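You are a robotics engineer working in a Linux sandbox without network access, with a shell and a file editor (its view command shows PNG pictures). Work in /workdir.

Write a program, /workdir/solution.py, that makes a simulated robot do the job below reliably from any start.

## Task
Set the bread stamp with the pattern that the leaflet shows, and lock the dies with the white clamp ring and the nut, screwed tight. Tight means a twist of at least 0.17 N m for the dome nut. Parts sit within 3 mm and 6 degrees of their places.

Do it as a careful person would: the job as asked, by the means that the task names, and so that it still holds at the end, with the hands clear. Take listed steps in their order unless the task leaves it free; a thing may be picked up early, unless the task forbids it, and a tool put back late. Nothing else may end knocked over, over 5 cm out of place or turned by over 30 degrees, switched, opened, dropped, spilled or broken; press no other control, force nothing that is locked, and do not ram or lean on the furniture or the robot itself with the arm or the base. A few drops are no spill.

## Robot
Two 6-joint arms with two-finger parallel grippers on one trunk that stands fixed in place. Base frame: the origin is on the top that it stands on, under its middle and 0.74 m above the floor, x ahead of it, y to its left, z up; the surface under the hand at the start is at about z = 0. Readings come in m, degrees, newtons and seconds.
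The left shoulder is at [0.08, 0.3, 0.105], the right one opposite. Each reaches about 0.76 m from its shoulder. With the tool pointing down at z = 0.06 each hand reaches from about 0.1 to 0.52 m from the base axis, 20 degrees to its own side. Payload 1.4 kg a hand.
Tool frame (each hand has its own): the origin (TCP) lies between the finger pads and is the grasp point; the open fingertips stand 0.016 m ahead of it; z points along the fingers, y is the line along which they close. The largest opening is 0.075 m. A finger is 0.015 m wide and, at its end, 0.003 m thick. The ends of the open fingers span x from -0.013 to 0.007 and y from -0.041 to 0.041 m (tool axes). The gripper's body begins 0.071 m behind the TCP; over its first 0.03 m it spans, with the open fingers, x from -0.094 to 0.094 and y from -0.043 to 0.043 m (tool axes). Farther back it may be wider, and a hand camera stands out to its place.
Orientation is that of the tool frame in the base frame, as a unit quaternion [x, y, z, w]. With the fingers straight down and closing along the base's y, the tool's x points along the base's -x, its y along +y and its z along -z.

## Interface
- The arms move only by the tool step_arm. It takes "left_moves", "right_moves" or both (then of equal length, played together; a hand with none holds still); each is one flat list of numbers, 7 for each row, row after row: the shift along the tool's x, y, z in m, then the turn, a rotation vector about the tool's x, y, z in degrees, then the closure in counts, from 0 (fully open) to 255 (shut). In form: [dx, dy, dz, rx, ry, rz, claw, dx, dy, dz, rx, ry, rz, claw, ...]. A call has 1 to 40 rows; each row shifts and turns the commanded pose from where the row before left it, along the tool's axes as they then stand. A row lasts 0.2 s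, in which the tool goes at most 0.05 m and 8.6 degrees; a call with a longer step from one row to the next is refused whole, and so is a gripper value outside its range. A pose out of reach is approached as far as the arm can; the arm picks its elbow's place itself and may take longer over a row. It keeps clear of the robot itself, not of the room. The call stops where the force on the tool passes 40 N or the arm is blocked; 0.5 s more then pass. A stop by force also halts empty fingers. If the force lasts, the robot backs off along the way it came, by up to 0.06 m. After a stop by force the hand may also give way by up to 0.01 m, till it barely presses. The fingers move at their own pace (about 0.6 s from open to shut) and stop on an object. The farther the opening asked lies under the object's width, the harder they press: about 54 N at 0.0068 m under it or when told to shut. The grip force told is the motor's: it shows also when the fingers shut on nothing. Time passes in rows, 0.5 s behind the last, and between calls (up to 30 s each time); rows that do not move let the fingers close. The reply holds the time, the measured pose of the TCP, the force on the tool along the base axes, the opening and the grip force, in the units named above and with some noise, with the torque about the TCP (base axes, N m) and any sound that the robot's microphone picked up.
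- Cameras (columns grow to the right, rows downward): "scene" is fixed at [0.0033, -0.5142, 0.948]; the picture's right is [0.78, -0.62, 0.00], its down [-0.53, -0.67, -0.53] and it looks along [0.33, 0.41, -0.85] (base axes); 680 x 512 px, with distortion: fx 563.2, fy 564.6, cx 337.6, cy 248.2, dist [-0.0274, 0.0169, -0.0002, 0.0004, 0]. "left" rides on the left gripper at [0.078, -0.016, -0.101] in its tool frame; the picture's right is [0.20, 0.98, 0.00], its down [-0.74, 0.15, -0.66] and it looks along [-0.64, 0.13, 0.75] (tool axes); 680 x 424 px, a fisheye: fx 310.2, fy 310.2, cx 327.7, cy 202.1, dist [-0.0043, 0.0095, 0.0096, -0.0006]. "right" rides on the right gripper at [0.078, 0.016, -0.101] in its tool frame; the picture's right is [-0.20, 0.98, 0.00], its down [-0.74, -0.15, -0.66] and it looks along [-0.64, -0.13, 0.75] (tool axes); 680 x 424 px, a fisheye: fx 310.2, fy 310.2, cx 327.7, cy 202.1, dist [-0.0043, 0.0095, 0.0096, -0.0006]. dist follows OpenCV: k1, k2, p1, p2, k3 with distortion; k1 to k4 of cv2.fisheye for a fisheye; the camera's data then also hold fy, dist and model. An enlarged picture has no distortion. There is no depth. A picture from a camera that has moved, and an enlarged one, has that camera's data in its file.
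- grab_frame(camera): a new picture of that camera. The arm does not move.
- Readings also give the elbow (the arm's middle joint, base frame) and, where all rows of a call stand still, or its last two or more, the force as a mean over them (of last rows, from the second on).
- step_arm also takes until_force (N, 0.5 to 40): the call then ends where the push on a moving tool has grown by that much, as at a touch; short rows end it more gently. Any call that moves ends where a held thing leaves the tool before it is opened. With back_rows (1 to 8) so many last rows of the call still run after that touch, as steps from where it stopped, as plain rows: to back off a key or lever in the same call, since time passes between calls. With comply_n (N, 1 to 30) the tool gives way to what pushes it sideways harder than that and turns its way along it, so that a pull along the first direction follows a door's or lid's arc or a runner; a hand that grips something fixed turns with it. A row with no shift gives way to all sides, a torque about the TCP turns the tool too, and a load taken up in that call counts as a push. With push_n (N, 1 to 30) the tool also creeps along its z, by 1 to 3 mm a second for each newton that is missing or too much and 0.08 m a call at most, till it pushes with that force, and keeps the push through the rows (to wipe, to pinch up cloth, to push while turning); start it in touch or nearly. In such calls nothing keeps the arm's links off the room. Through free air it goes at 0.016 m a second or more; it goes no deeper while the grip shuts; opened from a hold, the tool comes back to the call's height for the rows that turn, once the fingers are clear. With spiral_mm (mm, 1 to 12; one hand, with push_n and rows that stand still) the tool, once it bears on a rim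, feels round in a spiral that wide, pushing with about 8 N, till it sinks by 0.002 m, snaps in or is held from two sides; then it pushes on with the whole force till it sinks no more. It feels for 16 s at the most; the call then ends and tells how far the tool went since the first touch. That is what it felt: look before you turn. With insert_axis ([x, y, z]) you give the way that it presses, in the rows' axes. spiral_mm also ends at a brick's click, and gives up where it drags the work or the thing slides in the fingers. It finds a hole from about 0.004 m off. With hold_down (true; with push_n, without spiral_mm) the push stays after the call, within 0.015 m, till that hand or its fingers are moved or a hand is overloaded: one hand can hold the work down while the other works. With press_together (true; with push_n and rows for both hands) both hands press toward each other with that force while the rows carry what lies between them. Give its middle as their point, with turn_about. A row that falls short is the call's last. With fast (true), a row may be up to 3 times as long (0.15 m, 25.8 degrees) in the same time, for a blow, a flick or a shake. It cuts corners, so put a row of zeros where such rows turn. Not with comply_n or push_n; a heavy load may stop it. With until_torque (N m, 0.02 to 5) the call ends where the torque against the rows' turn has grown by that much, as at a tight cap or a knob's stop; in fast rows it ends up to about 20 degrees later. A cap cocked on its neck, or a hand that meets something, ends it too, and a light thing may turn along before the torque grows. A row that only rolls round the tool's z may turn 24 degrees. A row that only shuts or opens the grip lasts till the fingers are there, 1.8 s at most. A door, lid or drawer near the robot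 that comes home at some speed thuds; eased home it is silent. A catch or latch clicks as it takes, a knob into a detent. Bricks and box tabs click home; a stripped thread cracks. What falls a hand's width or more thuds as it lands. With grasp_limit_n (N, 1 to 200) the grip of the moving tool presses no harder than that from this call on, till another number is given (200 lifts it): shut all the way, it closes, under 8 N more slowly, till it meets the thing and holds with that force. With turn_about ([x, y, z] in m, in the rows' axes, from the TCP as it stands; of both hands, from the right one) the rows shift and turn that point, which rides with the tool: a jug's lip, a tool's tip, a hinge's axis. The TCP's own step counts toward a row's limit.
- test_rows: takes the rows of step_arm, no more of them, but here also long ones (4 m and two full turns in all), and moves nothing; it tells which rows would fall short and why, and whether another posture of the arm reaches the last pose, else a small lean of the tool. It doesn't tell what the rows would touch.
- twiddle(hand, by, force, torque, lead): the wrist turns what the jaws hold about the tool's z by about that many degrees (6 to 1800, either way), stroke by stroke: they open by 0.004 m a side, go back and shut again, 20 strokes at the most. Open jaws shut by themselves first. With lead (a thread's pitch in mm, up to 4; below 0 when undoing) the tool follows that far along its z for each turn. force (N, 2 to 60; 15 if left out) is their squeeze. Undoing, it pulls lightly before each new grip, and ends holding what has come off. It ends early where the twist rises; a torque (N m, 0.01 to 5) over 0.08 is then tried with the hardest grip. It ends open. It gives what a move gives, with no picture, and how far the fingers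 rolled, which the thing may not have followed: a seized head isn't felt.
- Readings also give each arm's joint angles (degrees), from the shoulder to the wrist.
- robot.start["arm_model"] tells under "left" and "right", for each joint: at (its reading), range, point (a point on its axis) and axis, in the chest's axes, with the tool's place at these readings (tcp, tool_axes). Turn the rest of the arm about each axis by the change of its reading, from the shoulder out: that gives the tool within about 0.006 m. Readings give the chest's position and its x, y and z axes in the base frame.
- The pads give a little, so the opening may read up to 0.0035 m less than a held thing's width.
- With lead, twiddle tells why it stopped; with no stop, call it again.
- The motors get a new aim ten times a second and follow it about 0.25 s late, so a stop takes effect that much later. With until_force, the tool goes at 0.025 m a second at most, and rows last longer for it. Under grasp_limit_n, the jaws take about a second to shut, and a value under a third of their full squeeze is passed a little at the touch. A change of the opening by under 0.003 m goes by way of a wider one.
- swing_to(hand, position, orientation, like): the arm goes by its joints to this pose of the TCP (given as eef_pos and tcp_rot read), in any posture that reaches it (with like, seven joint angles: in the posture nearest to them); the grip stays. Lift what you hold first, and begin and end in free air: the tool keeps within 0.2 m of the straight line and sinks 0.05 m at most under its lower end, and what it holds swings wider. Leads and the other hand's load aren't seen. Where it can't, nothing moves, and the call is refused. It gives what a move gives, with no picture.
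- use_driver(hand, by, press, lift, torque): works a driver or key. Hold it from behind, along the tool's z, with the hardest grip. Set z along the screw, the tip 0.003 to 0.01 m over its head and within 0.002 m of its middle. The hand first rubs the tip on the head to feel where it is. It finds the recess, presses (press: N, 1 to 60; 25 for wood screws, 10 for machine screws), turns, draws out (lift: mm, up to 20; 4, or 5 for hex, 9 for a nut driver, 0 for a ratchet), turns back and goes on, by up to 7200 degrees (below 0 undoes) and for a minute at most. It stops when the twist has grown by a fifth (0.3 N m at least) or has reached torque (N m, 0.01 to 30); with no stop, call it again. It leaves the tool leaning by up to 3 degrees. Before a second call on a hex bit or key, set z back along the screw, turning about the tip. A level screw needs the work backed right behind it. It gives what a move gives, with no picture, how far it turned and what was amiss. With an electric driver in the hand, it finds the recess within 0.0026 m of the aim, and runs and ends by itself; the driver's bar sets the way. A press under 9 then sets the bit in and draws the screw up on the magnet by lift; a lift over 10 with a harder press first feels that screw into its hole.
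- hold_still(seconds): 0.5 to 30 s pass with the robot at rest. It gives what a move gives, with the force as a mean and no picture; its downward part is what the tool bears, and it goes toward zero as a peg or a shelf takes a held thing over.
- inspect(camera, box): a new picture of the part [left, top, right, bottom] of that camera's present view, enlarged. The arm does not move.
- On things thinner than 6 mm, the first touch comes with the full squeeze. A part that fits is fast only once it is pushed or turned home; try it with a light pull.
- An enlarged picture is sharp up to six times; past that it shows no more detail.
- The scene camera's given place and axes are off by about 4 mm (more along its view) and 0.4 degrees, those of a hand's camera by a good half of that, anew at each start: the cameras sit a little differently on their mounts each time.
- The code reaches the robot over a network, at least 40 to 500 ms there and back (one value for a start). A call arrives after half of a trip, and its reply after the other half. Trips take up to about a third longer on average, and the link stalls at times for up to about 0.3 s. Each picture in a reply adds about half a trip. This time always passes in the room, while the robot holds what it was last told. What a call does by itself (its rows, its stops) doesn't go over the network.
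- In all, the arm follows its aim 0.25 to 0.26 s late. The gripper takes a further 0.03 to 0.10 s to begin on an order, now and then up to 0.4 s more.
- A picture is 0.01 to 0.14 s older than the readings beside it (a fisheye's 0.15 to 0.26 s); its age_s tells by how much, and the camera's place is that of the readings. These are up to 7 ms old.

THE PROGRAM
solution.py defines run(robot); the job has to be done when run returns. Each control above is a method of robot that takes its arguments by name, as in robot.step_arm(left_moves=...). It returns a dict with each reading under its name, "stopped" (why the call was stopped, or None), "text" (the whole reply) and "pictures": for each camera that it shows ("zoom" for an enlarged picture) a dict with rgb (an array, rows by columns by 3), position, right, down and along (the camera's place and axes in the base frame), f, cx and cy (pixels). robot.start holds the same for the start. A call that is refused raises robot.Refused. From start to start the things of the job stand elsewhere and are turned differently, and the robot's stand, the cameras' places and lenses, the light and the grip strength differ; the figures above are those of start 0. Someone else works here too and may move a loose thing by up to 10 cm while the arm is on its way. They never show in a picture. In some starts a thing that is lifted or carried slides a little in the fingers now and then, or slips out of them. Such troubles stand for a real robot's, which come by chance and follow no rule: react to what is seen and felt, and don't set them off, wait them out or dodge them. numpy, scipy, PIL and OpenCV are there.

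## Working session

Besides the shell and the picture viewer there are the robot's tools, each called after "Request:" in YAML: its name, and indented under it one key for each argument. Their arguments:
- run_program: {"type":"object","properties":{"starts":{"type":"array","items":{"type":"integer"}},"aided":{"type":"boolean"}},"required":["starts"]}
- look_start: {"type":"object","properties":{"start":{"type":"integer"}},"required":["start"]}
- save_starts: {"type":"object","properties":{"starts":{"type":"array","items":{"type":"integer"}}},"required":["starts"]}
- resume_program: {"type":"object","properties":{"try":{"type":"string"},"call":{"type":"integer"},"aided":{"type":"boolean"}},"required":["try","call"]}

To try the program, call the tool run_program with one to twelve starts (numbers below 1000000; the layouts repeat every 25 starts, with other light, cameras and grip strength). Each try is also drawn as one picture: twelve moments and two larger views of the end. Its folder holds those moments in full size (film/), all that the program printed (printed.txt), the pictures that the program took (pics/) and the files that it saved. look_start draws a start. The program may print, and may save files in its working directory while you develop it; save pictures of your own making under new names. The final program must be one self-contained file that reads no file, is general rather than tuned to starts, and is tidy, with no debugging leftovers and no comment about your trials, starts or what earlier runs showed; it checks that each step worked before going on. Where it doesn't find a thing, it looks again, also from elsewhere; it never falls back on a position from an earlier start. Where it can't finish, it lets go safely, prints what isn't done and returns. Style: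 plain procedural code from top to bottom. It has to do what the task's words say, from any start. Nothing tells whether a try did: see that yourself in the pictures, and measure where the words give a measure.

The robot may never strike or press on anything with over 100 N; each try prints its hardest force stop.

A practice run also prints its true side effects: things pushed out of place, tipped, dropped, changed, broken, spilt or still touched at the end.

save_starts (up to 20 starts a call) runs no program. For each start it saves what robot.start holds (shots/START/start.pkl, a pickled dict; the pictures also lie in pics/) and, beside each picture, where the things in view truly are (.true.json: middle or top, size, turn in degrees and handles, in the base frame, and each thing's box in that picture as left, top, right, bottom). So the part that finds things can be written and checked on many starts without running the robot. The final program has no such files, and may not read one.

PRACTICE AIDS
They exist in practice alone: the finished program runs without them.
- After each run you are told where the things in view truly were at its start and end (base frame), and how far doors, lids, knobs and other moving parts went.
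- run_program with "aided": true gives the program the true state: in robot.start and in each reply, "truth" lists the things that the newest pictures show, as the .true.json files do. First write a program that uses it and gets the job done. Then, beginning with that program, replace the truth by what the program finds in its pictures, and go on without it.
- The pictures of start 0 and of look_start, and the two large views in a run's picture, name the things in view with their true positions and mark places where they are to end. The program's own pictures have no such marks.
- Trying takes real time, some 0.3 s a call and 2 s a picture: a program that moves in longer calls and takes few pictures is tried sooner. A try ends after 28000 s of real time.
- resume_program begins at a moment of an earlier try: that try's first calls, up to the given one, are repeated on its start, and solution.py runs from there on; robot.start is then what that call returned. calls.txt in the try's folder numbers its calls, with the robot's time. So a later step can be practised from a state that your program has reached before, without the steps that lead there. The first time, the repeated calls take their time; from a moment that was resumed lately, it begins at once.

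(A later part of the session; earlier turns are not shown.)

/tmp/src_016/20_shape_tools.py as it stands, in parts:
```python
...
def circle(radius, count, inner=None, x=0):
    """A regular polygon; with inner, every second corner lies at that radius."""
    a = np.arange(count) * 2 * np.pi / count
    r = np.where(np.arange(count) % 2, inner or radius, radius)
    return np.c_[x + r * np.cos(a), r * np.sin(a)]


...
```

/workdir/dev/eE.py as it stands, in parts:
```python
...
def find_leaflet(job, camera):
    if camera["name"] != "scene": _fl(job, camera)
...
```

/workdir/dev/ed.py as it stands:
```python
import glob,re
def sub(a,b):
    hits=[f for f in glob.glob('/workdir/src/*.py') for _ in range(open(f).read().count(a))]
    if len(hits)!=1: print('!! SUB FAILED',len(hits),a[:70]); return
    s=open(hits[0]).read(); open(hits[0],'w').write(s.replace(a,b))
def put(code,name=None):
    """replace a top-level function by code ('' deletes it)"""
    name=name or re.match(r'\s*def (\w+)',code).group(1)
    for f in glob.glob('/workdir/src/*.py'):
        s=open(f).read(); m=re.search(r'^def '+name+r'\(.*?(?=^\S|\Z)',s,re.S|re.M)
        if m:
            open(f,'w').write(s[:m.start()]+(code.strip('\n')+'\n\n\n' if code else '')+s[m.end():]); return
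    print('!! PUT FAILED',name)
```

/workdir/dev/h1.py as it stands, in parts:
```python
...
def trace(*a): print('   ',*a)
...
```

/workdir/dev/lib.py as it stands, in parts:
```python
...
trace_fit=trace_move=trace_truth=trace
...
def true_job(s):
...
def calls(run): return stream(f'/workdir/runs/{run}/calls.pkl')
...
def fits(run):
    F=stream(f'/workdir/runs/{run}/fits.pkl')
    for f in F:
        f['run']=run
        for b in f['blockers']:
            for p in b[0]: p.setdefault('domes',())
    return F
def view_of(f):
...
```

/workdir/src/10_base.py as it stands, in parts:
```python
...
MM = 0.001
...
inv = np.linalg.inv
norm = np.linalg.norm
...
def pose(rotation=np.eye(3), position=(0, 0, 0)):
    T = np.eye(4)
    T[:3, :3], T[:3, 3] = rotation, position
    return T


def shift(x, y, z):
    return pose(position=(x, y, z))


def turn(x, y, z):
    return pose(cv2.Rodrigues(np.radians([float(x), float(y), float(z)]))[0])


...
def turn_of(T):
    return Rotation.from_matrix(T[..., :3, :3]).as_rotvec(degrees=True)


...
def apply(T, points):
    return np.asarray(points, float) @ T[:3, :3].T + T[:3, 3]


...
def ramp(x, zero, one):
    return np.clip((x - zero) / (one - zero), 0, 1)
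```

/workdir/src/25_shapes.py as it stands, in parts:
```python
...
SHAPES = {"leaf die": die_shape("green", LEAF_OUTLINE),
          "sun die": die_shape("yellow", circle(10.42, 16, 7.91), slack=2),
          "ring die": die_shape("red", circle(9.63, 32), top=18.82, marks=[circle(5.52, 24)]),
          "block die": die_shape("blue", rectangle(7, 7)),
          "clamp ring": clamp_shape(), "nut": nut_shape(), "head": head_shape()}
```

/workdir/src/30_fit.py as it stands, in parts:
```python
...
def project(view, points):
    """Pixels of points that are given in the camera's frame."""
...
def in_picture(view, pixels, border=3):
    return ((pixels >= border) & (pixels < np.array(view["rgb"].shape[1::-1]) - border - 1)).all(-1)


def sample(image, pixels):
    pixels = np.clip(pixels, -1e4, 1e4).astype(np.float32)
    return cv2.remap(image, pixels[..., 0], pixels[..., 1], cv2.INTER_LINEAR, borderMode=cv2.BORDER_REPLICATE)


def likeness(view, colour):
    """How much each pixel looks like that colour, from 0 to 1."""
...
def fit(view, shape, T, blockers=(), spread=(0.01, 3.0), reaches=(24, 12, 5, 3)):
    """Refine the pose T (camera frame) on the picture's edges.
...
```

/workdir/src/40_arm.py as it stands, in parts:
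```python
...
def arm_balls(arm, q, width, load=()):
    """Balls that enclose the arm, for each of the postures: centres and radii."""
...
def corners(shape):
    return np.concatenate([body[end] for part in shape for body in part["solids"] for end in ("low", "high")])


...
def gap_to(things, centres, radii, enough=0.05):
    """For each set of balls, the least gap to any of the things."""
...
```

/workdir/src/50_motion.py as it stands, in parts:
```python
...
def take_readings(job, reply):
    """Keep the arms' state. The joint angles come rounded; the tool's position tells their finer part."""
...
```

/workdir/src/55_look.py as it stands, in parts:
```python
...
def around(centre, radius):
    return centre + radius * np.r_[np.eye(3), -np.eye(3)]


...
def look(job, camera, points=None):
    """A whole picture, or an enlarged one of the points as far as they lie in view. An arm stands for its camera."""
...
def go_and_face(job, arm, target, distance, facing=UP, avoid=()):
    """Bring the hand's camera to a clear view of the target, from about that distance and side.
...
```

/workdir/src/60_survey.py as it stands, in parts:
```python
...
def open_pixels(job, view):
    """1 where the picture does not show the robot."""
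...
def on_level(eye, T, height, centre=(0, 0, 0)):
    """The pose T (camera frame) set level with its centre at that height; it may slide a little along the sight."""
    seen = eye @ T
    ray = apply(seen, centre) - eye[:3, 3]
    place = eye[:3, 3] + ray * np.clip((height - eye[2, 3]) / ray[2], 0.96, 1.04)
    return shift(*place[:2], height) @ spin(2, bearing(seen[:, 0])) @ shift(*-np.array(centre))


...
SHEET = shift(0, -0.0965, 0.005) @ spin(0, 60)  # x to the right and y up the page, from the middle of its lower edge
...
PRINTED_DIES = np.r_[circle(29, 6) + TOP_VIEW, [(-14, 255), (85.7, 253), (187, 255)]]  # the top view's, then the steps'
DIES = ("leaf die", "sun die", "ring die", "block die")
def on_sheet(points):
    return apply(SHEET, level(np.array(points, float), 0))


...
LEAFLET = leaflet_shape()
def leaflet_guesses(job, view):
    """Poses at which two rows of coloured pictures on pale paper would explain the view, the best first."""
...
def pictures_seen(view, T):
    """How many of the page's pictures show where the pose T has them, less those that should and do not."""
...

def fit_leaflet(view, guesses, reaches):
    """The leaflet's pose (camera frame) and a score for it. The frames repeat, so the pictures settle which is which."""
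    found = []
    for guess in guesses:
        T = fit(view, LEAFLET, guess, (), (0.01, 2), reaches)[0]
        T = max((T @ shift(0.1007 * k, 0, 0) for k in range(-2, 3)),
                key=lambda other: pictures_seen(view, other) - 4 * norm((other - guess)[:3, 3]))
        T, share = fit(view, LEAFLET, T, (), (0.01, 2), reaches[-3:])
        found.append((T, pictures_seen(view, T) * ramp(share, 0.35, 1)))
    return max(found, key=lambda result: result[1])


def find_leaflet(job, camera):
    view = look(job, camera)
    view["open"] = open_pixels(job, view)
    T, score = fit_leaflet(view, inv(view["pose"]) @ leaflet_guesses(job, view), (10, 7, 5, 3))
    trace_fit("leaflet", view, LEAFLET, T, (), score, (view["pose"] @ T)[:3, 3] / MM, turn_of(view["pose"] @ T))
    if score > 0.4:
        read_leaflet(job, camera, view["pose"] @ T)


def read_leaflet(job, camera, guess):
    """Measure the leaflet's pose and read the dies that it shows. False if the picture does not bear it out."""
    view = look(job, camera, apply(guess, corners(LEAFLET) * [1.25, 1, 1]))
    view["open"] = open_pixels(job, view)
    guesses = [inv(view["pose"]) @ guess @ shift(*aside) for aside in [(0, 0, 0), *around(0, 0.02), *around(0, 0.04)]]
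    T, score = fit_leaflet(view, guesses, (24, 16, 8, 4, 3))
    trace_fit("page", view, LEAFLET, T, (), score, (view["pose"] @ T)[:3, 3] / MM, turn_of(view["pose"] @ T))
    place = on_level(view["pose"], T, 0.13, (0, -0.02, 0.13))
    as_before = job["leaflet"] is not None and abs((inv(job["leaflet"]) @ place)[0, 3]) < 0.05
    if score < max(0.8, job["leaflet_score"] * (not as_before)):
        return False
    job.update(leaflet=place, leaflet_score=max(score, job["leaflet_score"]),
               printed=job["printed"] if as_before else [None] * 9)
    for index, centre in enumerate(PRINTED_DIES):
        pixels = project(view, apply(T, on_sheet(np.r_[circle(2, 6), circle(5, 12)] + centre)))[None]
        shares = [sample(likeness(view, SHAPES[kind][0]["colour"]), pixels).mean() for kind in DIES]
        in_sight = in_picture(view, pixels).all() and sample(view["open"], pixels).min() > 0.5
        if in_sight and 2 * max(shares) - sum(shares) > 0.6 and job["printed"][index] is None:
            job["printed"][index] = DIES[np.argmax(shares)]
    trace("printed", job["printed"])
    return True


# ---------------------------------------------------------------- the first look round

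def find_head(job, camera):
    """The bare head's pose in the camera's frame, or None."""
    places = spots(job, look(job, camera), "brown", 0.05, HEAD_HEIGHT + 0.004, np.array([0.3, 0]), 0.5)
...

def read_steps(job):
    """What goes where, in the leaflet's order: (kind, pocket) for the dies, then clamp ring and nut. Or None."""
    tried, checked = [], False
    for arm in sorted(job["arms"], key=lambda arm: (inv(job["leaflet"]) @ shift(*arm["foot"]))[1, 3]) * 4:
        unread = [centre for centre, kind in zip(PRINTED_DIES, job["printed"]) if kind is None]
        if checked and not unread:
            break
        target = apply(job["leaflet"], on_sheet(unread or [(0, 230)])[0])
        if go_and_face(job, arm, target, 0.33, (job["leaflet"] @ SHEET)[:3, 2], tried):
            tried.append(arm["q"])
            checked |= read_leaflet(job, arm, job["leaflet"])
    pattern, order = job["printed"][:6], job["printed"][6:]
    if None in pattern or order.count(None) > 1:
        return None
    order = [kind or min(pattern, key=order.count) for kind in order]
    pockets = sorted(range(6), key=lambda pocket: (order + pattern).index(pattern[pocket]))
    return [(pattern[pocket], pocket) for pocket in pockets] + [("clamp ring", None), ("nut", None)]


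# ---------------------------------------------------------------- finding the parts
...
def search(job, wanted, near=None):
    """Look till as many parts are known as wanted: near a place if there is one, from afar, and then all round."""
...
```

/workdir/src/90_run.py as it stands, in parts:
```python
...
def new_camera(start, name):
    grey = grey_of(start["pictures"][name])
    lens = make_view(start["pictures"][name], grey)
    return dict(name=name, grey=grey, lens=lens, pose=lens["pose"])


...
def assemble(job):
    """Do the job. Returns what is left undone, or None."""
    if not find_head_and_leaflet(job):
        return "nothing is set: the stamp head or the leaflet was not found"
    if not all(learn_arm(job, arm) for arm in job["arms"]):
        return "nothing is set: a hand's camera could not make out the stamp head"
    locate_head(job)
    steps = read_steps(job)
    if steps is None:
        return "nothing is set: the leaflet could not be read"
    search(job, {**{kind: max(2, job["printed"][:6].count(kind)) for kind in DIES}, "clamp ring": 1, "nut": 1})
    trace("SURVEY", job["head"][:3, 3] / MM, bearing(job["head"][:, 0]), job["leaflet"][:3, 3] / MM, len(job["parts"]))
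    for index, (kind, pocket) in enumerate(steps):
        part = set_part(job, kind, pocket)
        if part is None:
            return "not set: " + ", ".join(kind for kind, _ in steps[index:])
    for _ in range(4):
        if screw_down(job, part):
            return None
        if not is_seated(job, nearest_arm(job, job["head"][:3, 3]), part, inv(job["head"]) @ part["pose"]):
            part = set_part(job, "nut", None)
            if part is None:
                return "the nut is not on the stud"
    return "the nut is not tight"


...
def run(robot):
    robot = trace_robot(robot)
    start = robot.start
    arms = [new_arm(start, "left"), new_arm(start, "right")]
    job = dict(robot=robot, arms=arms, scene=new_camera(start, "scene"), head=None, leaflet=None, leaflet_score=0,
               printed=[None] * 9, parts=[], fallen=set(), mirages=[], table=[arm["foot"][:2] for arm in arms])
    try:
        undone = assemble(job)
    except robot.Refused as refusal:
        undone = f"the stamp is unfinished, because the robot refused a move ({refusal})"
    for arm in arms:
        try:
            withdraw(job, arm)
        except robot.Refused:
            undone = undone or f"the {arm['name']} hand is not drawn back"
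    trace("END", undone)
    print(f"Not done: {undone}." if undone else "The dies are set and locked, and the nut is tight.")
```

View /workdir/dev/a.jpg

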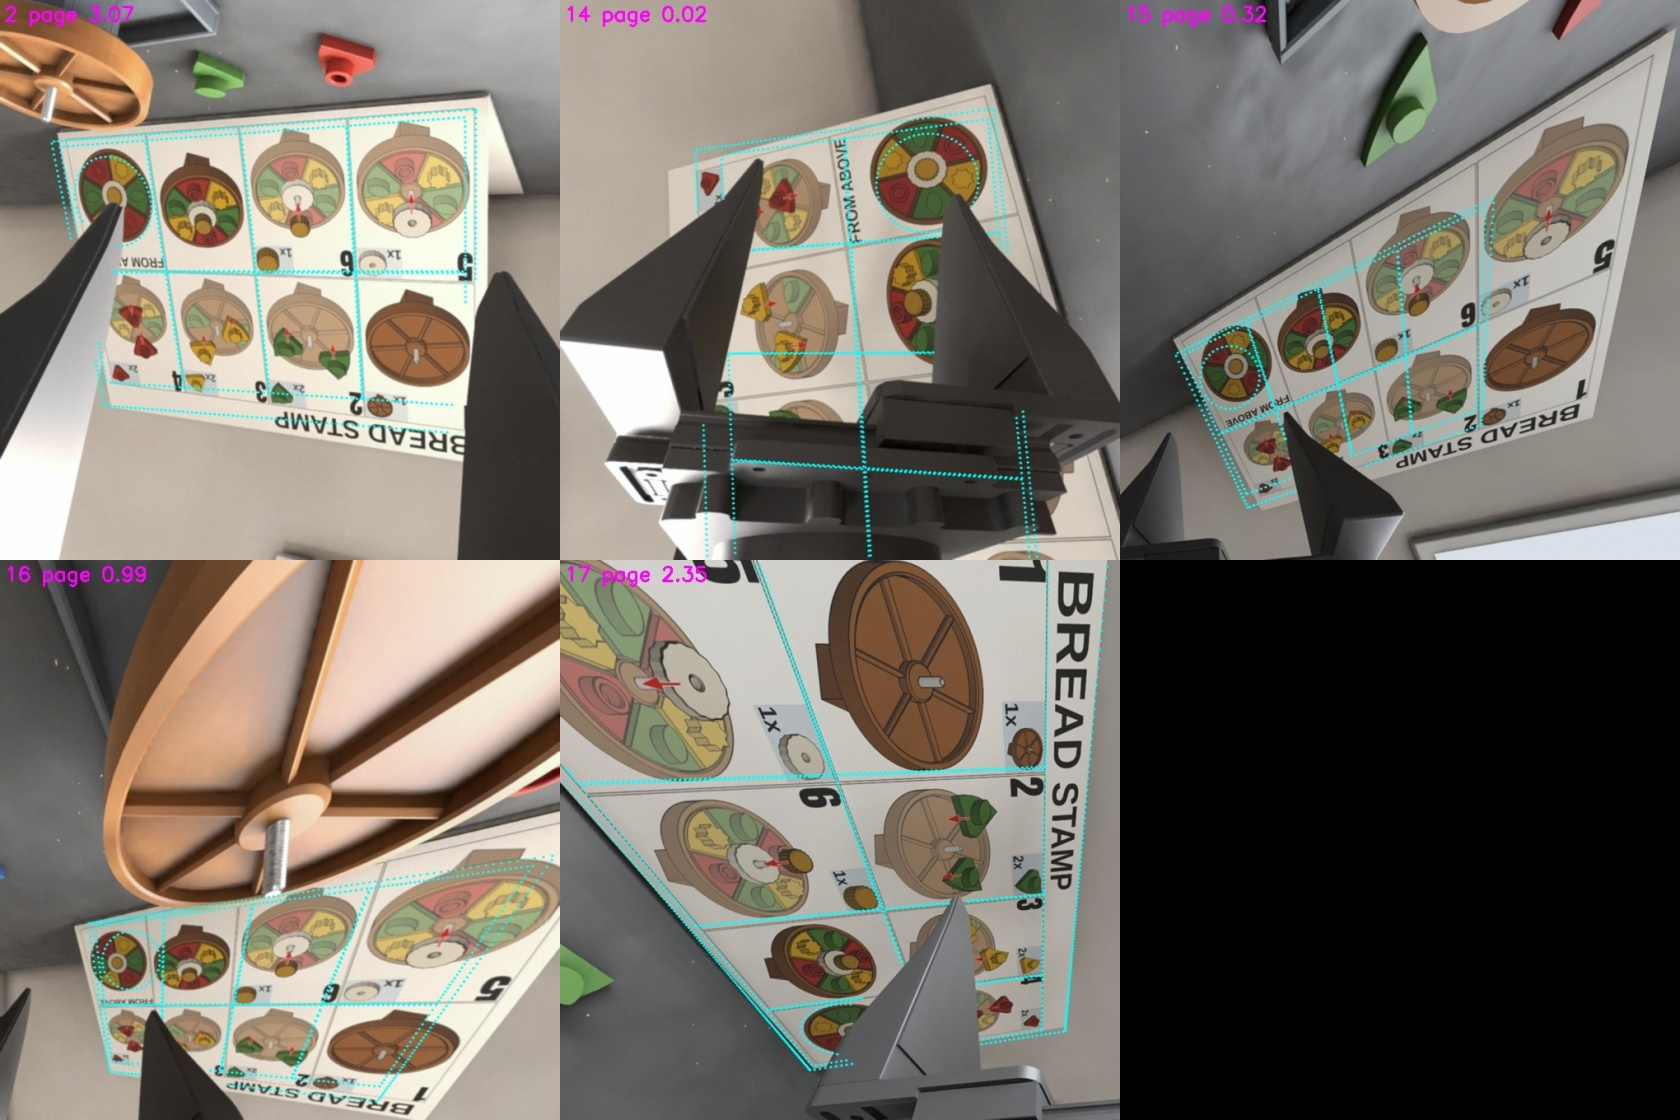

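```bash
cd /workdir/dev; cat s3.py; cat > g1.py <<'EOF'
from lib import *
TRUE=['leaf die','sun die','ring die']*3
def reading(view,T):
    o=''
    for index, centre in enumerate(PRINTED_DIES):
        pixels = project(view, apply(T, on_sheet(np.r_[circle(2, 6), circle(5, 12)] + centre)))[None]
        shares = [sample(likeness(view, SHAPES[kind][0]["colour"]), pixels).mean() for kind in DIES]
        in_sight = in_picture(view, pixels).all() and sample(view["open"], pixels).min() > 0.5
        o+='-' if not in_sight else '?' if 2*max(shares)-sum(shares)<=.6 else '+' if DIES[np.argmax(shares)]==TRUE[index] else 'X'
    return o
def cases(pat,tags=('page',)):
    for d in sorted(sum((glob.glob(f'/workdir/runs/{p}_*') for p in pat),[])):
        run=os.path.basename(d); s=int(d.split('start')[1]); F=[f for f in fits(run) if f['tag'] in tags]; C={c[0]:c for c in calls(run)}
        job=true_job(s%25)
        for a in job['arms']: a['mirror']=np.array([-1, 1, 1, 1, -1, -1]) if a['name']=='left' else 1
        for f in F:
            name=C[f['call']][2]['camera']
            prev=[c for k,c in C.items() if k<f['call'] and 'left_joint angles' in c[3]]
            if prev: take_readings(job,prev[-1][3])
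            else:
                for a in job['arms']: a['q']=a['home']
            view=view_of(f); told=pose(Rotation.from_matrix(np.array([view['right'],view['down'],view['along']]).T).as_matrix(),view['position'])
            view['open']=open_pixels(job,dict(view,pose=told))
            yield run,f,name,job,view
if __name__=='__main__':
    rows=[]
    for run,f,name,job,view in cases(sys.argv[1:]):
        T=f['T']; T2,share=fit(view,LEAFLET,T,(),(0.01,2),(3,))
        rows.append((name=='scene',share,f"{run[1:3]}_{run[9:]}:{f['n']} {share:.2f} {pictures_seen(view,T):.1f} {reading(view,T)}"))
    for k in(0,1): print(k,' | '.join(r[2] for r in sorted(rows) if r[0]==k))
EOF
time python g1.py 019 021 022 023 024
```

```text
# offline replay of the leaflet fits of earlier runs:  s3.py PART OF [glob]
from lib import *
import lib,re
def arms_at(run,C,n):
    job=true_job(int(run.split('start')[1])%25); true=job['leaflet']
    for a in job['arms']: a['mirror']=1 if a['name']=='right' else np.array([-1,1,1,1,-1,-1])
    for c in C:
        if c[0]<n and c[1] in('step_arm','swing_to'): last=c[3]; take_readings(job,last)
    job.update(leaflet=None,leaflet_score=0,printed=[None]*9,parts=[]); return job,true
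got={}
def tf(tag,view,shape,T,b,score,*m): got.update(T=T,score=score)
lib.trace_fit=tf; rl=lib.read_leaflet
runs=sorted(sum((glob.glob('/workdir/runs/'+g) for g in (sys.argv[3:] or ['019_*','02[01]_*'])),[]))
for d in runs[int(sys.argv[1])::int(sys.argv[2])]:
    run=os.path.basename(d); C=calls(run)[:90]; out=[]
    for f in fits(run)[:30]:
        if f['tag'] not in('leaflet','page'): continue
        v=view_of(f); job,true=arms_at(run,C,f['call']); lib.look=lambda *a:v; hand=v['position'][2]<.7; t0=time.time()
        if hand:
            a=min(job['arms'],key=lambda a:norm((eye_of(a)-v['pose'])[:3,3])); a['error'][6:]=(v['pose']-eye_of(a))[:3,3]*1000
        if f['tag']=='leaflet': lib.read_leaflet=lambda *a:0; find_leaflet(job,None)
        else: rl(job,None,true@shift(.015,-.02,0) if hand else v['pose']@f['T'])
        e=(inv(true)@on_level(v['pose'],got['T'],.13,(0,-.02,.13)))[:2,3]*1000
        out.append(f"{'H' if hand else ''}{f['tag'][0]} {got['score']:.1f} ({e[0]:.0f},{e[1]:.0f})"+(''.join((k or '-')[0] for k in job['printed']).replace('lsrlsrlsr','') if f['tag']=='page' else ''))
    print(run[9:],' '.join(out),f'{time.time()-t0:.0f}s',flush=True)
0 22_267:15 0.03 -4.8 ????????? | 22_267:12 0.03 -7.8 ???????-- | 22_267:13 0.04 -4.8 ------??- | 22_256:16 0.06 -2.8 ------?-- | 22_256:15 0.07 -3.4 ?--????-- | 22_263:16 0.07 -0.8 ??---?--? | 22_263:15 0.08 -3.1 ????????? | 22_256:17 0.10 -2.6 --------- | 22_250:17 0.11 -2.6 ------??- | 22_250:14 0.11 -3.8 ------??- | 22_260:19 0.11 -0.7 ????X?--- | 22_263:19 0.11 -1.4 ?-??---?? | 22_267:14 0.12 -4.7 -------?- | 22_256:18 0.14 -5.5 ????+???? | 22_253:16 0.15 -1.1 ----??--? | 22_250:16 0.16 -3.1 ???--?-?? | 22_263:13 0.16 -5.4 ????????? | 22_250:15 0.17 -3.4 ???????-? | 22_260:24 0.18 -4.9 ????--??? | 22_253:17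 0.19 -2.0 ??--??-?? | 22_260:22 0.21 -3.7 ??-----?? | 22_260:20 0.21 -4.1 ---?X?--? | 22_260:21 0.21 -5.1 ????????? | 22_253:19 0.21 -1.8 ??????--? | 22_263:18 0.22 -3.7 ------??? | 22_253:18 0.22 -2.1 ???-??--? | 22_263:17 0.23 -3.4 ????????? | 22_260:23 0.27 -4.2 ????????? | 22_273:21 0.27 -3.8 ????????? | 22_263:20 0.27 -3.3 ?--???--? | 22_263:14 0.27 -3.7 ?--????-? | 22_273:20 0.30 -1.3 ------?-- | 24_250:14 0.37 0.2 ?++--??-? | 21_234:19 0.40 3.0 -????-??? | 21_234:15 0.40 5.1 ?++?????? | 21_234:18 0.40 2.3 ????????? | 21_234:14 0.41 3.5 ??+???++? | 21_234:16 0.45 3.1 ????????? | 24_250:15 0.45 1.9 ???????-? | 21_234:17 0.46 -0.8 ???X??-?? | 24_250:16 0.46 5.5 ?X???X?-+ | 22_273:22 0.52 3.4 X???XX??? | 22_256:2 0.54 6.3 ++++++??- | 22_273:2 0.55 6.4 ++++++??- | 22_263:2 0.56 6.0 ??????+?- | 22_255:14 0.57 5.6 ++++++??? | 21_226:19 0.58 3.2 ????++??- | 24_250:2 0.62 7.3 --++++?++ | 21_226:20 0.63 0.5 ???+?+-?X | 24_250:17 0.64 5.3 ----+-+++ | 24_274:12 0.64 2.8 +++++++?? | 23_250:2 0.65 7.3 --+++++++ | 21_226:21 0.67 3.7 ++?X??-XX | 24_262:13 0.71 5.0 ------++- | 21_226:16 0.71 6.6 ++++++++- | 22_250:2 0.71 7.4 --+++++++ | 22_260:2 0.72 7.3 ++++++-+? | 19_221:17 0.76 5.9 ?----?-+? | 24_254:12 0.77 2.5 +++++++++ | 23_258:2 0.78 7.2 ?++?+++-- | 21_226:18 0.78 4.9 ++?X???XX | 19_108:14 0.78 6.1 +++++++++ | 21_226:17 0.79 7.4 ++++++-+- | 24_258:2 0.81 7.2 +++++++-- | 22_267:2 0.82 6.9 +++++++-? | 19_221:16 0.83 4.1 ++?X???XX | 19_221:15 0.84 7.5 ++++++-+- | 22_255:15 0.85 5.9 +++++++++ | 19_209:14 0.85 6.2 +++++++++ | 24_234:15 0.85 7.6 +++++++++ | 19_105:14 0.85 6.2 +++++++++ | 24_269:12 0.85 7.5 +++++++++ | 23_234:2 0.86 6.8 ++++++--+ | 22_255:2 0.86 7.0 +++++++-+ | 21_232:15 0.86 6.2 +++++++++ | 24_226:12 0.86 6.7 --+++-++- | 24_266:12 0.86 6.8 +++++++++ | 24_234:2 0.86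 6.9 ++++++--+ | 22_273:23 0.86 7.6 +++++++++ | 19_221:18 0.88 6.2 ++++++-++ | 22_251:2 0.88 7.1 ++++++-++ | 22_257:2 0.89 3.8 ++++++-++ | 24_257:2 0.89 3.8 ++++++-++ | 23_257:2 0.89 3.8 ++++++-++ | 24_257:13 0.89 6.7 +++++-+++ | 24_254:2 0.89 6.2 ++++++++- | 23_254:2 0.89 6.3 ++++++++- | 19_213:16 0.90 6.2 +++++++++ | 24_226:2 0.90 7.3 ++++++-++ | 23_226:2 0.90 7.3 ++++++-++ | 24_264:15 0.91 7.0 +++++++++ | 24_269:2 0.91 7.2 +++++++++ | 23_274:2 0.92 7.2 ++++++++- | 24_274:2 0.93 7.2 ++++++++- | 22_253:6 0.93 7.4 ++++++-++ | 19_221:19 0.93 7.1 +++++++-+ | 24_266:2 0.93 7.1 +++++++++ | 23_264:2 0.93 7.2 +++++++++ | 22_252:2 0.93 7.0 ++++++++- | 23_261:2 0.93 6.6 ++++++++- | 23_266:2 0.93 7.1 +++++++++ | 19_221:14 0.93 6.8 ++++++++- | 24_261:12 0.93 7.7 +++++++-+ | 22_265:5 0.93 7.2 +++++++++ | 24_261:2 0.94 6.8 ++++++++- | 24_262:2 0.94 7.5 +++++++++ | 24_264:2 0.94 7.1 +++++++++ | 23_262:2 0.94 7.5 +++++++++ | 24_258:12 0.94 7.7 +++++++++ | 23_269:4 0.94 7.0 +++++++-+
1 21_226:2 0.61 0.5 --------- | 21_232:4 0.64 1.8 +???++-+? | 19_201:4 0.75 2.2 ++??+?+?+ | 19_108:4 0.77 5.4 ------+?- | 19_108:2 0.79 5.0 ------+?- | 21_232:2 0.80 4.1 ----++?+- | 19_104:2 0.83 6.9 +++++++++ | 21_234:4 0.87 7.8 +++++++++ | 19_213:2 0.87 3.4 ++++++-+- | 21_226:4 0.89 1.8 ++++++-+- | 21_246:2 0.89 6.0 ---++-+-- | 19_110:2 0.89 6.5 +++++++++ | 21_233:2 0.89 5.8 +++++++++ | 19_206:2 0.90 7.7 +++++++++ | 21_246:4 0.90 7.6 +++++++++ | 19_201:2 0.92 3.8 ----+?+-+ | 21_223:2 0.92 7.6 +++++++++ | 21_224:2 0.92 5.4 +++++++++ | 19_209:4 0.93 7.7 +++++++++ | 21_240:2 0.93 7.7 +++++++++ | 19_221:4 0.93 7.6 ++++++++- | 21_243:2 0.93 6.0 +++++++++ | 19_203:2 0.93 7.6 +++++++++ | 19_221:2 0.94 6.1 ----+-+-- | 19_105:4 0.94 7.7 +++++++-- | 21_241:2 0.95 7.6 +++++++++ | 19_105:2 0.95 7.6 +++++++-- | 19_213:4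 0.95 7.7 ++++++++- | 19_209:2 0.95 7.8 +++++++++ | 21_225:2 0.95 5.9 +++++++++ | 19_102:2 0.95 7.8 +++++++++ | 21_230:2 0.96 7.5 +++++++++ | 21_234:2 0.96 7.8 +++++++++ | 19_219:2 0.96 7.8 +++++++++
real	0m18.288s
user	0m17.082s
sys	0m0.588s
```

```bash
cd /workdir/dev && cat > g2.py <<'EOF'
from g1 import *
rng=np.random.default_rng(0); MID=shift(0,-.02,.13)
def old(view,guess):
    guesses=[guess@shift(*a) for a in [(0,0,0),*around(0,.02),*around(0,.04)]]
    return fit_leaflet(view,guesses,(24,16,8,4,3))
def mk(reaches,spread,rounds,asides):
    def f(view,guess):
        best=(guess,-9)
        for r in range(rounds):
            last=best[1]
            for g in [best[0]@shift(*a) for a in asides]:
                T=fit(view,LEAFLET,g,(),spread,reaches)[0]
                T=max((T@shift(.1007*k,0,0) for k in range(-2,3)),key=lambda o:pictures_seen(view,o)-4*norm((o-guess)[:3,3]))
                T,share=fit(view,LEAFLET,T,(),spread,reaches[-3:])
                best=max(best,(T,pictures_seen(view,T)*ramp(share,.35,1)),key=lambda r:r[1])
            if best[1]<last+.3: break
        return best
    return f
A1=[(0,0,0),*around(0,.03)]; A2=[(0,0,0),*around(0,.02),*around(0,.04)]
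M=dict(old=old,a=mk((24,16,8,4,3),(.03,5),1,A2),b=mk((48,32,24,16,8,4,3),(.03,5),1,A2),c=mk((48,32,24,16,8,4,3),(.03,5),3,A1),d=mk((24,16,8,4,3),(.03,5),3,A1))
R={k:[] for k in M}; TT={k:0 for k in M}
for i,(run,f,name,job,view) in enumerate(cases(['019','024'])):
    if i%2!=int(sys.argv[1]): continue
    T,share=fit(view,LEAFLET,f['T'],(),(0.01,2),(3,))
    if share<.75 or 'X' in reading(view,T): continue
    for _ in range(1 if name=='scene' else 2):
        k=.3 if name=='scene' else 1
        C=T@MID; G=pose(C[:3,:3],C[:3,3]*(1+k*k*rng.uniform(-.15,.2)))@shift(*rng.normal(size=3)*.015*k)@turn(*rng.normal(size=3)*[3*k,3*k,5])@inv(MID)
        for k,m in M.items():
            t=time.time(); T2,sc=m(view,G); TT[k]+=time.time()-t
            P=on_sheet(PRINTED_DIES); u=project(view,apply(T,P)); ok=in_picture(view,u)
            e=norm((project(view,apply(T2,P))-u)*apply(T,P)[:,2:]/view['f'],axis=1)[ok].max()*1000
            R[k].append((name=='scene',e))
for k in M: r=np.array(R[k]); print(k,[(int((r[r[:,0]==s,1]<3).sum()),int((r[:,0]==s).sum())) for s in(0,1)],round(TT[k]/len(r),1))
EOF
(timeout 570 python g2.py 0 > g2a.txt 2>&1 &  timeout 570 python g2.py 1 > g2b.txt 2>&1; wait); cat g2a.txt g2b.txt
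```

```text
old [(13, 26), (7, 9)] 0.8
a [(20, 26), (7, 9)] 0.8
b [(25, 26), (7, 9)] 1.3
c [(24, 26), (7, 9)] 1.4
d [(26, 26), (7, 9)] 1.0
old [(15, 32), (7, 9)] 0.9
a [(23, 32), (7, 9)] 0.9
b [(26, 32), (7, 9)] 1.3
c [(26, 32), (7, 9)] 1.4
d [(28, 32), (7, 9)] 1.1
```

```bash
cd /workdir/dev && cat > e.py <<'EOF'
from ed import *
put('''def fit_leaflet(view, guesses, reaches):
    """The leaflet's pose (camera frame), the share of its edges that were found, and a score for it.

    The page's frames repeat, so the pictures in them settle which is which.
    """
    found = []
    for guess in guesses:
        T = fit(view, LEAFLET, guess, (), (0.03, 5), reaches)[0]
        T = max((T @ shift(0.1007 * k, 0, 0) for k in range(-2, 3)),
                key=lambda other: pictures_seen(view, other) - 4 * norm((other - guess)[:3, 3]))
        T, share = fit(view, LEAFLET, T, (), (0.03, 5), reaches[-3:])
        found.append((T, share, pictures_seen(view, T) * ramp(share, 0.4, 1)))
    return max(found, key=lambda result: result[2])
''')
sub('''    T, score = fit_leaflet(view, inv(view["pose"]) @ leaflet_guesses(job, view), (10, 7, 5, 3))''',
'''    T, _, score = fit_leaflet(view, inv(view["pose"]) @ leaflet_guesses(job, view), (10, 7, 5, 3))''')
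sub('''    if score > 0.4:
        read_leaflet(job, camera, view["pose"] @ T)
''','''    return score > 0.3 and read_leaflet(job, camera, view["pose"] @ T)
''')
put('''def read_leaflet(job, camera, guess):
    """Measure the leaflet's pose and weigh which dies it shows. False if the picture does not bear the guess out."""
    view = look(job, camera, apply(guess, corners(LEAFLET) * [1.25, 1, 1]))
    view["open"], T = open_pixels(job, view), inv(view["pose"]) @ guess
    for _ in range(3):
        T, share, score = fit_leaflet(view, [T] + [T @ shift(*aside) for aside in around(0, 0.03)], (24, 16, 8, 4, 3))
        if share > 0.85:
            break
    trace_fit("page", view, LEAFLET, T, (), score, share, (view["pose"] @ T)[:3, 3] / MM, turn_of(view["pose"] @ T))
    place = on_level(view["pose"], T, 0.13, (0, -0.02, 0.13))
    as_before = job["leaflet"] is not None and abs((inv(job["leaflet"]) @ place)[0, 3]) < 0.06
    if score < max(0.8, job["leaflet_score"] * (0.3 if as_before else 0.9)):
        return False
    job.update(leaflet=place, leaflet_score=score, votes=job["votes"] * as_before)
    for votes, centre in zip(job["votes"], PRINTED_DIES):
        pixels = project(view, apply(T, on_sheet(np.r_[circle(2, 6), circle(5, 12)] + centre)))[None]
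        if in_picture(view, pixels).all() and sample(view["open"], pixels).min() > 0.5:
            colours = [sample(likeness(view, SHAPES[kind][0]["colour"]), pixels).mean() for kind in DIES]
            votes += ramp(share, 0.58, 0.85) * np.array(colours)
    trace("printed", printed_dies(job, 0.55))
    return True


def printed_dies(job, lead):
    """For each die on the page, the kind that leads all others together by that much, or None."""
    return [DIES[votes.argmax()] if 2 * votes.max() - votes.sum() > lead else None for votes in job["votes"]]
''','read_leaflet')
put('''def read_steps(job):
    """What goes where, in the leaflet's order: (kind, pocket) for the dies, then clamp ring and nut. Or None."""
    tried, checked = [], False
    for arm in sorted(job["arms"], key=lambda arm: (inv(job["leaflet"]) @ shift(*arm["foot"]))[1, 3]) * 4:
        unread = [centre for centre, kind in zip(PRINTED_DIES, printed_dies(job, 0.55)) if kind is None]
        if checked and not unread:
            break
        target = apply(job["leaflet"], on_sheet(unread or [(0, 230)])[0])
        if go_and_face(job, arm, target, 0.33, (job["leaflet"] @ SHEET)[:3, 2], tried):
            tried.append(arm["q"])
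            checked |= read_leaflet(job, arm, job["leaflet"]) or find_leaflet(job, arm)
    printed = printed_dies(job, 0.2)
    pattern, order = printed[:6], printed[6:]
    if None in pattern or order.count(None) > 1:
        return None
    order = [kind or min(pattern, key=order.count) for kind in order]
    pockets = sorted(range(6), key=lambda pocket: (order + pattern).index(pattern[pocket]))
    return [(pattern[pocket], pocket) for pocket in pockets] + [("clamp ring", None), ("nut", None)]
''')
sub('''    search(job, {**{kind: max(2, job["printed"][:6].count(kind)) for kind in DIES}, "clamp ring": 1, "nut": 1})
''','''    kinds = [kind for kind, _ in steps]
    search(job, {**dict.fromkeys(DIES, 2), **{kind: kinds.count(kind) for kind in kinds}})
''')
sub('''", ".join(kind for kind, _ in steps[index:])''','''", ".join(kinds[index:])''')
sub('''    job = dict(robot=robot, arms=arms, scene=new_camera(start, "scene"), head=None, leaflet=None, leaflet_score=0,
               printed=[None] * 9, parts=[], fallen=set(), mirages=[], table=[arm["foot"][:2] for arm in arms])
''','''    job = dict(robot=robot, arms=arms, scene=new_camera(start, "scene"), table=[arm["foot"][:2] for arm in arms],
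               head=None, leaflet=None, leaflet_score=0, votes=np.zeros((len(PRINTED_DIES), len(DIES))),
               parts=[], fallen=set(), mirages=[])
''')
EOF
python e.py
sed -i 's/printed=\[None\]\*9/votes=np.zeros((9,4))/; s/for k in job\[.printed.\]/for k in printed_dies(job,.55)/' s3.py
(timeout 570 python s3.py 0 2 '019_*' '02[01]_*' '024_start250' > g2a.txt 2>&1 &  timeout 570 python s3.py 1 2 '019_*' '02[01]_*' '024_start250' > g2b.txt 2>&1; wait); cat g2a.txt g2b.txt
```

```text
102 l 4.8 (13,-2) p 6.7 (10,-2) 1s
105 l 5.5 (2,5) p 7.0 (2,8)lsrlsrl-- l 5.2 (-1,7) p 6.9 (-0,8)lsrlsrl-- Hp 4.7 (-2,4) 1s
110 l 4.0 (4,-1) p 5.3 (4,2) 0s
203 l 6.2 (-3,19) p 6.8 (-3,21) 1s
209 l 5.2 (3,-8) p 7.0 (1,-8) l 4.8 (2,-8) p 6.8 (1,-8) Hp 4.9 (-2,7) 1s
219 l 5.3 (8,-10) p 7.2 (5,-8) 1s
105 l 5.5 (2,5) p 7.0 (2,8)lsrlsrl-- l 5.2 (-1,7) p 6.9 (-0,8)lsrlsrl-- Hp 4.6 (-2,6) 1s
207 l 2.1 (1,-0) l 0.6 (-98,2) Hl 4.9 (12,2) Hp 4.0 (19,1)-----r--- 2s
211 l 4.9 (-10,16) p 6.1 (-9,18)-srls-lsr l 4.0 (-6,16) p 7.1 (-9,18) 1s
214 l 5.3 (-2,6) p 6.8 (-0,9) 0s
217 Hl 2.4 (-2,-8) Hp 3.0 (-3,-8) 0s
220 l 5.9 (4,3) p 7.2 (5,5) 1s
223 l 6.0 (9,9) p 6.6 (10,12) 1s
225 l 4.5 (4,-5) p 5.4 (2,-6) 0s
230 l 5.6 (14,16) p 7.1 (13,16) 0s
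233 Hl 1.8 (10,3) Hp 2.3 (8,3)ls-lsrlsr 1s
240 l 5.4 (8,2) p 6.8 (8,4) 0s
243 l 3.6 (-1,-0) p 5.2 (-2,-0) 0s
250 Hl 3.0 (13,13) Hp 6.0 (18,17)l-rlsrlsr Hp 0.8 (2,11)--------- Hp 6.8 (3,1)lsrlsrl-r Hp 5.4 (-0,18)lsrlsrl-r Hp 4.3 (7,9)------lsr 1s
104 l 3.7 (-2,-3) p 5.7 (7,-0) 1s
108 l 3.0 (13,21) p 4.0 (7,14)------l-- l 2.4 (9,12) p 4.5 (4,14)------l-- Hp 3.9 (2,7) 2s
201 l 2.9 (-5,-1) p 3.3 (-5,2)----s-l-r l 1.2 (-6,1) p 1.3 (-4,2)l---s-l-r 2s
206 l 5.7 (-8,14) p 6.5 (-7,17) 1s
213 l 2.1 (-10,-2) p 2.8 (-10,-0)lsrlsr-s- l 0.4 (-11,-1) p 7.0 (-12,-0)lsrlsrls- Hp 5.2 (-1,5) 1s
221 l 4.6 (-0,2) p 5.4 (1,6)----s-l-- l 3.6 (-0,2) p 6.9 (1,5)lsrlsrls- Hp 6.0 (-7,13)lsrlsrls- Hp 6.6 (-1,8)lsrlsr-s- Hp 4.5 (-6,4)-sr---ls- Hp 2.8 (-0,7)--------- Hp 4.9 (-2,6)lsrlsr-sr Hp 6.3 (-5,10)lsrlsrl-r 1s
200 l 5.1 (7,-2) p 6.9 (7,-0) 0s
209 l 5.2 (3,-8) p 7.0 (1,-8) l 4.8 (2,-10) p 6.7 (1,-8) Hp 4.4 (1,9) 2s
212 Hl 4.3 (16,12) Hp 5.5 (13,7) 0s
215 l 5.2 (-3,6) p 6.7 (-5,9) 0s
218 l 5.7 (-5,-1) p 6.9 (-8,1)lsrlsrls- l 5.7 (-5,-1) p 6.9 (-8,1)lsrlsrls- Hp 3.6 (-3,8)lsrlsrl-r 2s
222 l 4.5 (12,1) p 6.4 (11,2) 0s
224 l 3.7 (-4,-9) p 4.8 (-1,-14) 0s
226 l 1.5 (-4,5) p 1.5 (-4,6)lsrlsr-s- l 0.7 (-7,17) p 1.9 (-5,9)lsrlsr-s- Hp 6.2 (-10,9)lsrlsrls- Hp 6.4 (-3,1)lsrlsr-s- Hp 5.3 (-9,9)-srlsrlsr Hp 2.9 (-1,13)-------s- Hp 2.8 (3,12)------l-- Hp 2.9 (9,15)--------- 2s
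232 l 2.0 (10,-2) p 2.8 (12,1)----sr-s- l 0.7 (11,6) p 0.8 (13,2)--------- Hp 4.7 (7,5) 0s
234 l 5.2 (12,13) p 7.0 (12,14) l 5.0 (13,15) p 6.8 (12,14) Hp 3.9 (-29,-1) Hp 6.3 (-33,-11) Hp 3.9 (-22,9)lsrlsrls- Hp 2.7 (-34,-8)-srls-ls- Hp 2.7 (-38,11)--------- Hp 3.6 (-32,-11) 2s
241 l 5.8 (10,19) p 7.1 (8,21) 1s
246 l 4.1 (0,-6) p 5.2 (2,-6)---ls-ls- l 3.2 (-0,-6) p 6.6 (5,-4) 0s
```

```bash
cd /workdir; ls runs/022_start253 | grep -v '^f[0-9]*.jpg' ; ls runs/022_start253/film | head -20; grep -vE "scan|head" runs/022_start253/out.txt | cut -c1-220 | tail -22
```

```text
calls.pkl
calls.txt
film
film.png
fits.pkl
out.txt
pics
printed.txt
solution.py
00_0s.png
01_11s.png
02_27s.png
03_39s.png
04_53s.png
05_68s.png
06_86s.png
07_97s.png
08_110s.png
09_122s.png
10_158s.png
11_170s.png
[36 48s]  fit#12 fingers 0.86 [-1.2  0.9  0.5]
[43 59s] error right [-0.8  0.2 -0.3  0.7  0.5 -2.1  3.5 15.8 -0.1] [1.8 8.1 0.4]
[43 59s] located -30 [122.   83.7] [  81.8    0.5    0.3    2.2   -0.2   -3.3   -9.2 -585.    -0.6] [ 84.1   0.1  -0.    0.6   0.2  -5.5 600.2 -72.7   0.6]
[43 59s] travel failed True
[46 69s]  fit#16 page -0.0 [678.7 105.8  -0.2] [ -1.    1.1 -93.7]
[48 76s] travel failed True
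[51 82s]  fit#17 page -0.0 [693.1 108.2  -8.5] [  1.1   1.  -95.1]
[53 87s] travel failed True
[56 93s]  fit#18 page -0.0 [676.6  98.   -6. ] [ -0.2   0.2 -94.1]
[58 98s] travel failed True
[61 104s]  fit#19 page -0.0 [679.2 112.4  -6.7] [ -1.2  -0.8 -93.6]
[63 111s] travel failed True
[63 111s] travel failed True
[82 111s] travel failed True
[88 111s] travel failed True
[91 135s] travel failed True
[96 146s] travel failed True
[101 159s] travel failed True
[105 165s] SURVEY [517.  -26.8  74.5] -122.28 [666.8 -88.5   0. ] 9
[105 165s] PARTS [('leaf die', [298.0, 114.0]), ('sun die', [222.0, 166.0]), ('ring die', [271.0, 25.0]), ('block die', [376.0, 36.0]), ('clamp ring', [394.0, 109.0]), ('leaf die', [296.0, 87.0]), ('sun die', [215.0, 139
[107 170s] travel failed True
[107 170s] END not set: leaf die, leaf die, sun die, sun die, ring die, ring die, clamp ring, nut
```

View /workdir/runs/022_start253/film.png

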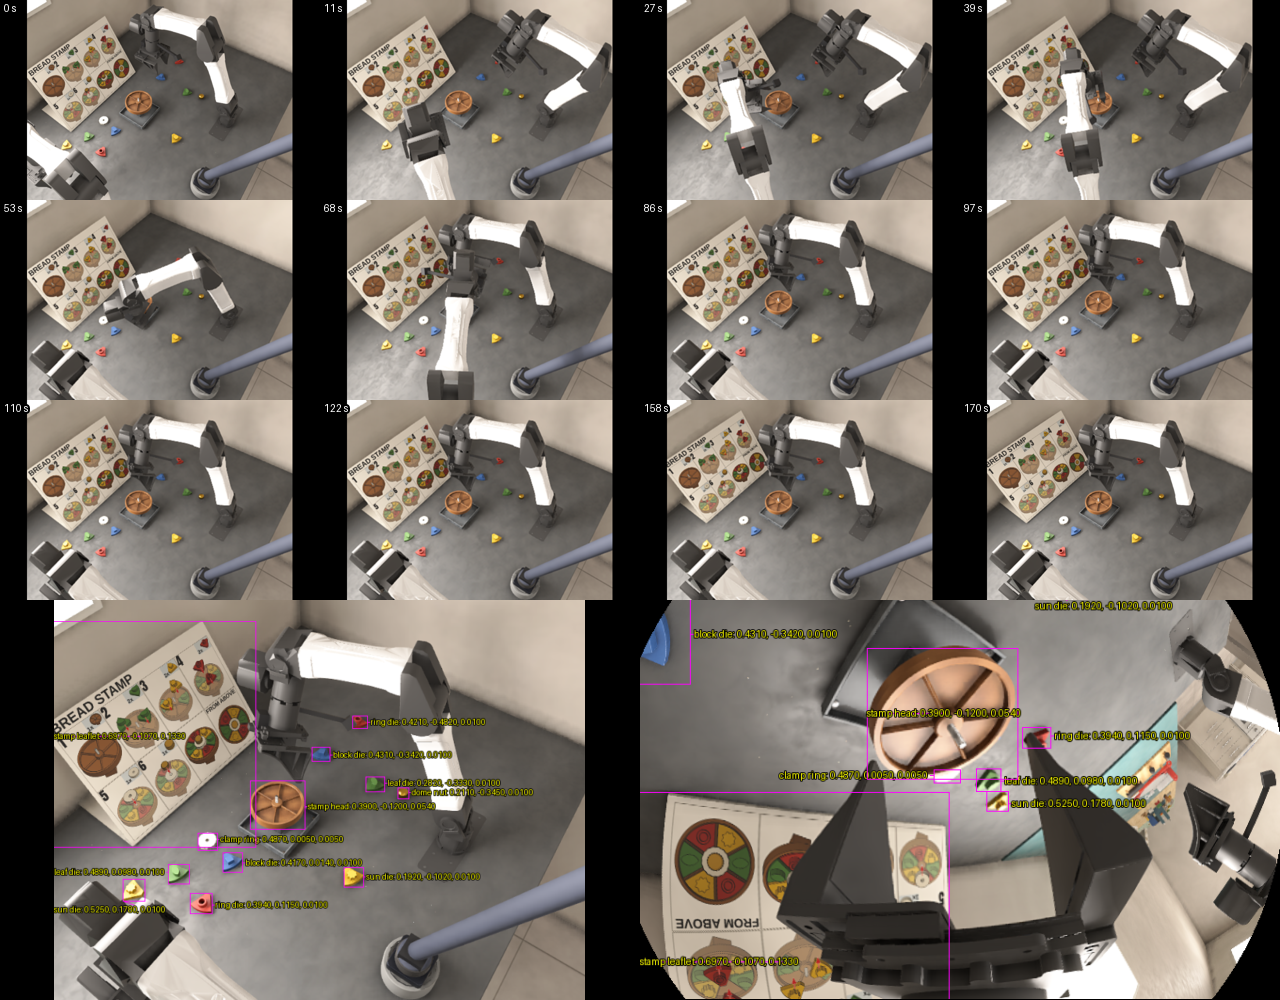

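```bash
cd /workdir/dev && cat > h2.py <<'EOF'
from lib import *
run='022_start253'
I=[cv2.imread(f) for f in sorted(glob.glob(f'/workdir/runs/{run}/film/*.png'))]
h,w=I[0].shape[:2]; y0,y1,x0,x1=int(.2*h),int(.45*h),int(.04*w),int(.2*w)
for f,i in zip(sorted(os.listdir(f'/workdir/runs/{run}/film')),I):
    _,s,_,at=cv2.minMaxLoc(cv2.matchTemplate(i,I[0][y0:y1,x0:x1],cv2.TM_CCOEFF_NORMED)); print(f,at[0]-x0,at[1]-y0,round(s,2),end=' | ')
print()
job=true_job(3); print(job['leaflet'][:2,3]*1000)
for a in job['arms']: a['mirror']=np.array([-1,1,1,1,-1,-1]) if a['name']=='left' else 1
for c in calls(run):
    if c[1] in('step_arm',):
        take_readings(job,c[3])
        print(c[0],round(c[3]['time']),c[3]['stopped'],[int(1000*gap_to([(LEAFLET,job['leaflet'])],*arm_balls(a,a['q'],a['width']),enough=.5)[0]) for a in job['arms']],end=' | ')
EOF
python h2.py
```

```text
00_0s.png 0 0 1.0 | 01_11s.png 0 0 1.0 | 02_27s.png 0 0 1.0 | 03_39s.png 0 0 1.0 | 04_53s.png 0 0 1.0 | 05_68s.png 0 0 1.0 | 06_86s.png 0 0 1.0 | 07_97s.png 0 0 1.0 | 08_110s.png 0 0 1.0 | 09_122s.png 0 0 1.0 | 10_158s.png -7 -16 0.85 | 11_170s.png -7 -16 0.85 | 
[652. -87.]
1 2 None [355, 137] | 3 5 None [354, 346] | 5 7 None [325, 346] | 12 13 None [350, 345] | 14 16 None [352, 319] | 20 22 None [352, 340] | 22 26 None [159, 343] | 26 34 None [215, 343] | 29 39 None [202, 343] | 32 44 None [351, 343] | 34 47 None [352, 187] | 38 53 None [352, 205] | 41 58 None [352, 149] | 44 68 None [315, 151] | 47 75 None [352, 151] | 49 81 None [301, 151] | 52 86 None [351, 151] | 54 92 None [343, 151] | 57 97 None [351, 152] | 59 104 None [192, 152] | 62 110 None [354, 152] | 89 134 None [-8, 152] | 92 140 None [168, 152] | 95 145 None [353, 152] | 97 152 None [35, 152] | 100 158 None [353, 152] | 102 164 None [302, 152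] | 106 169 None [350, 152] | 
```

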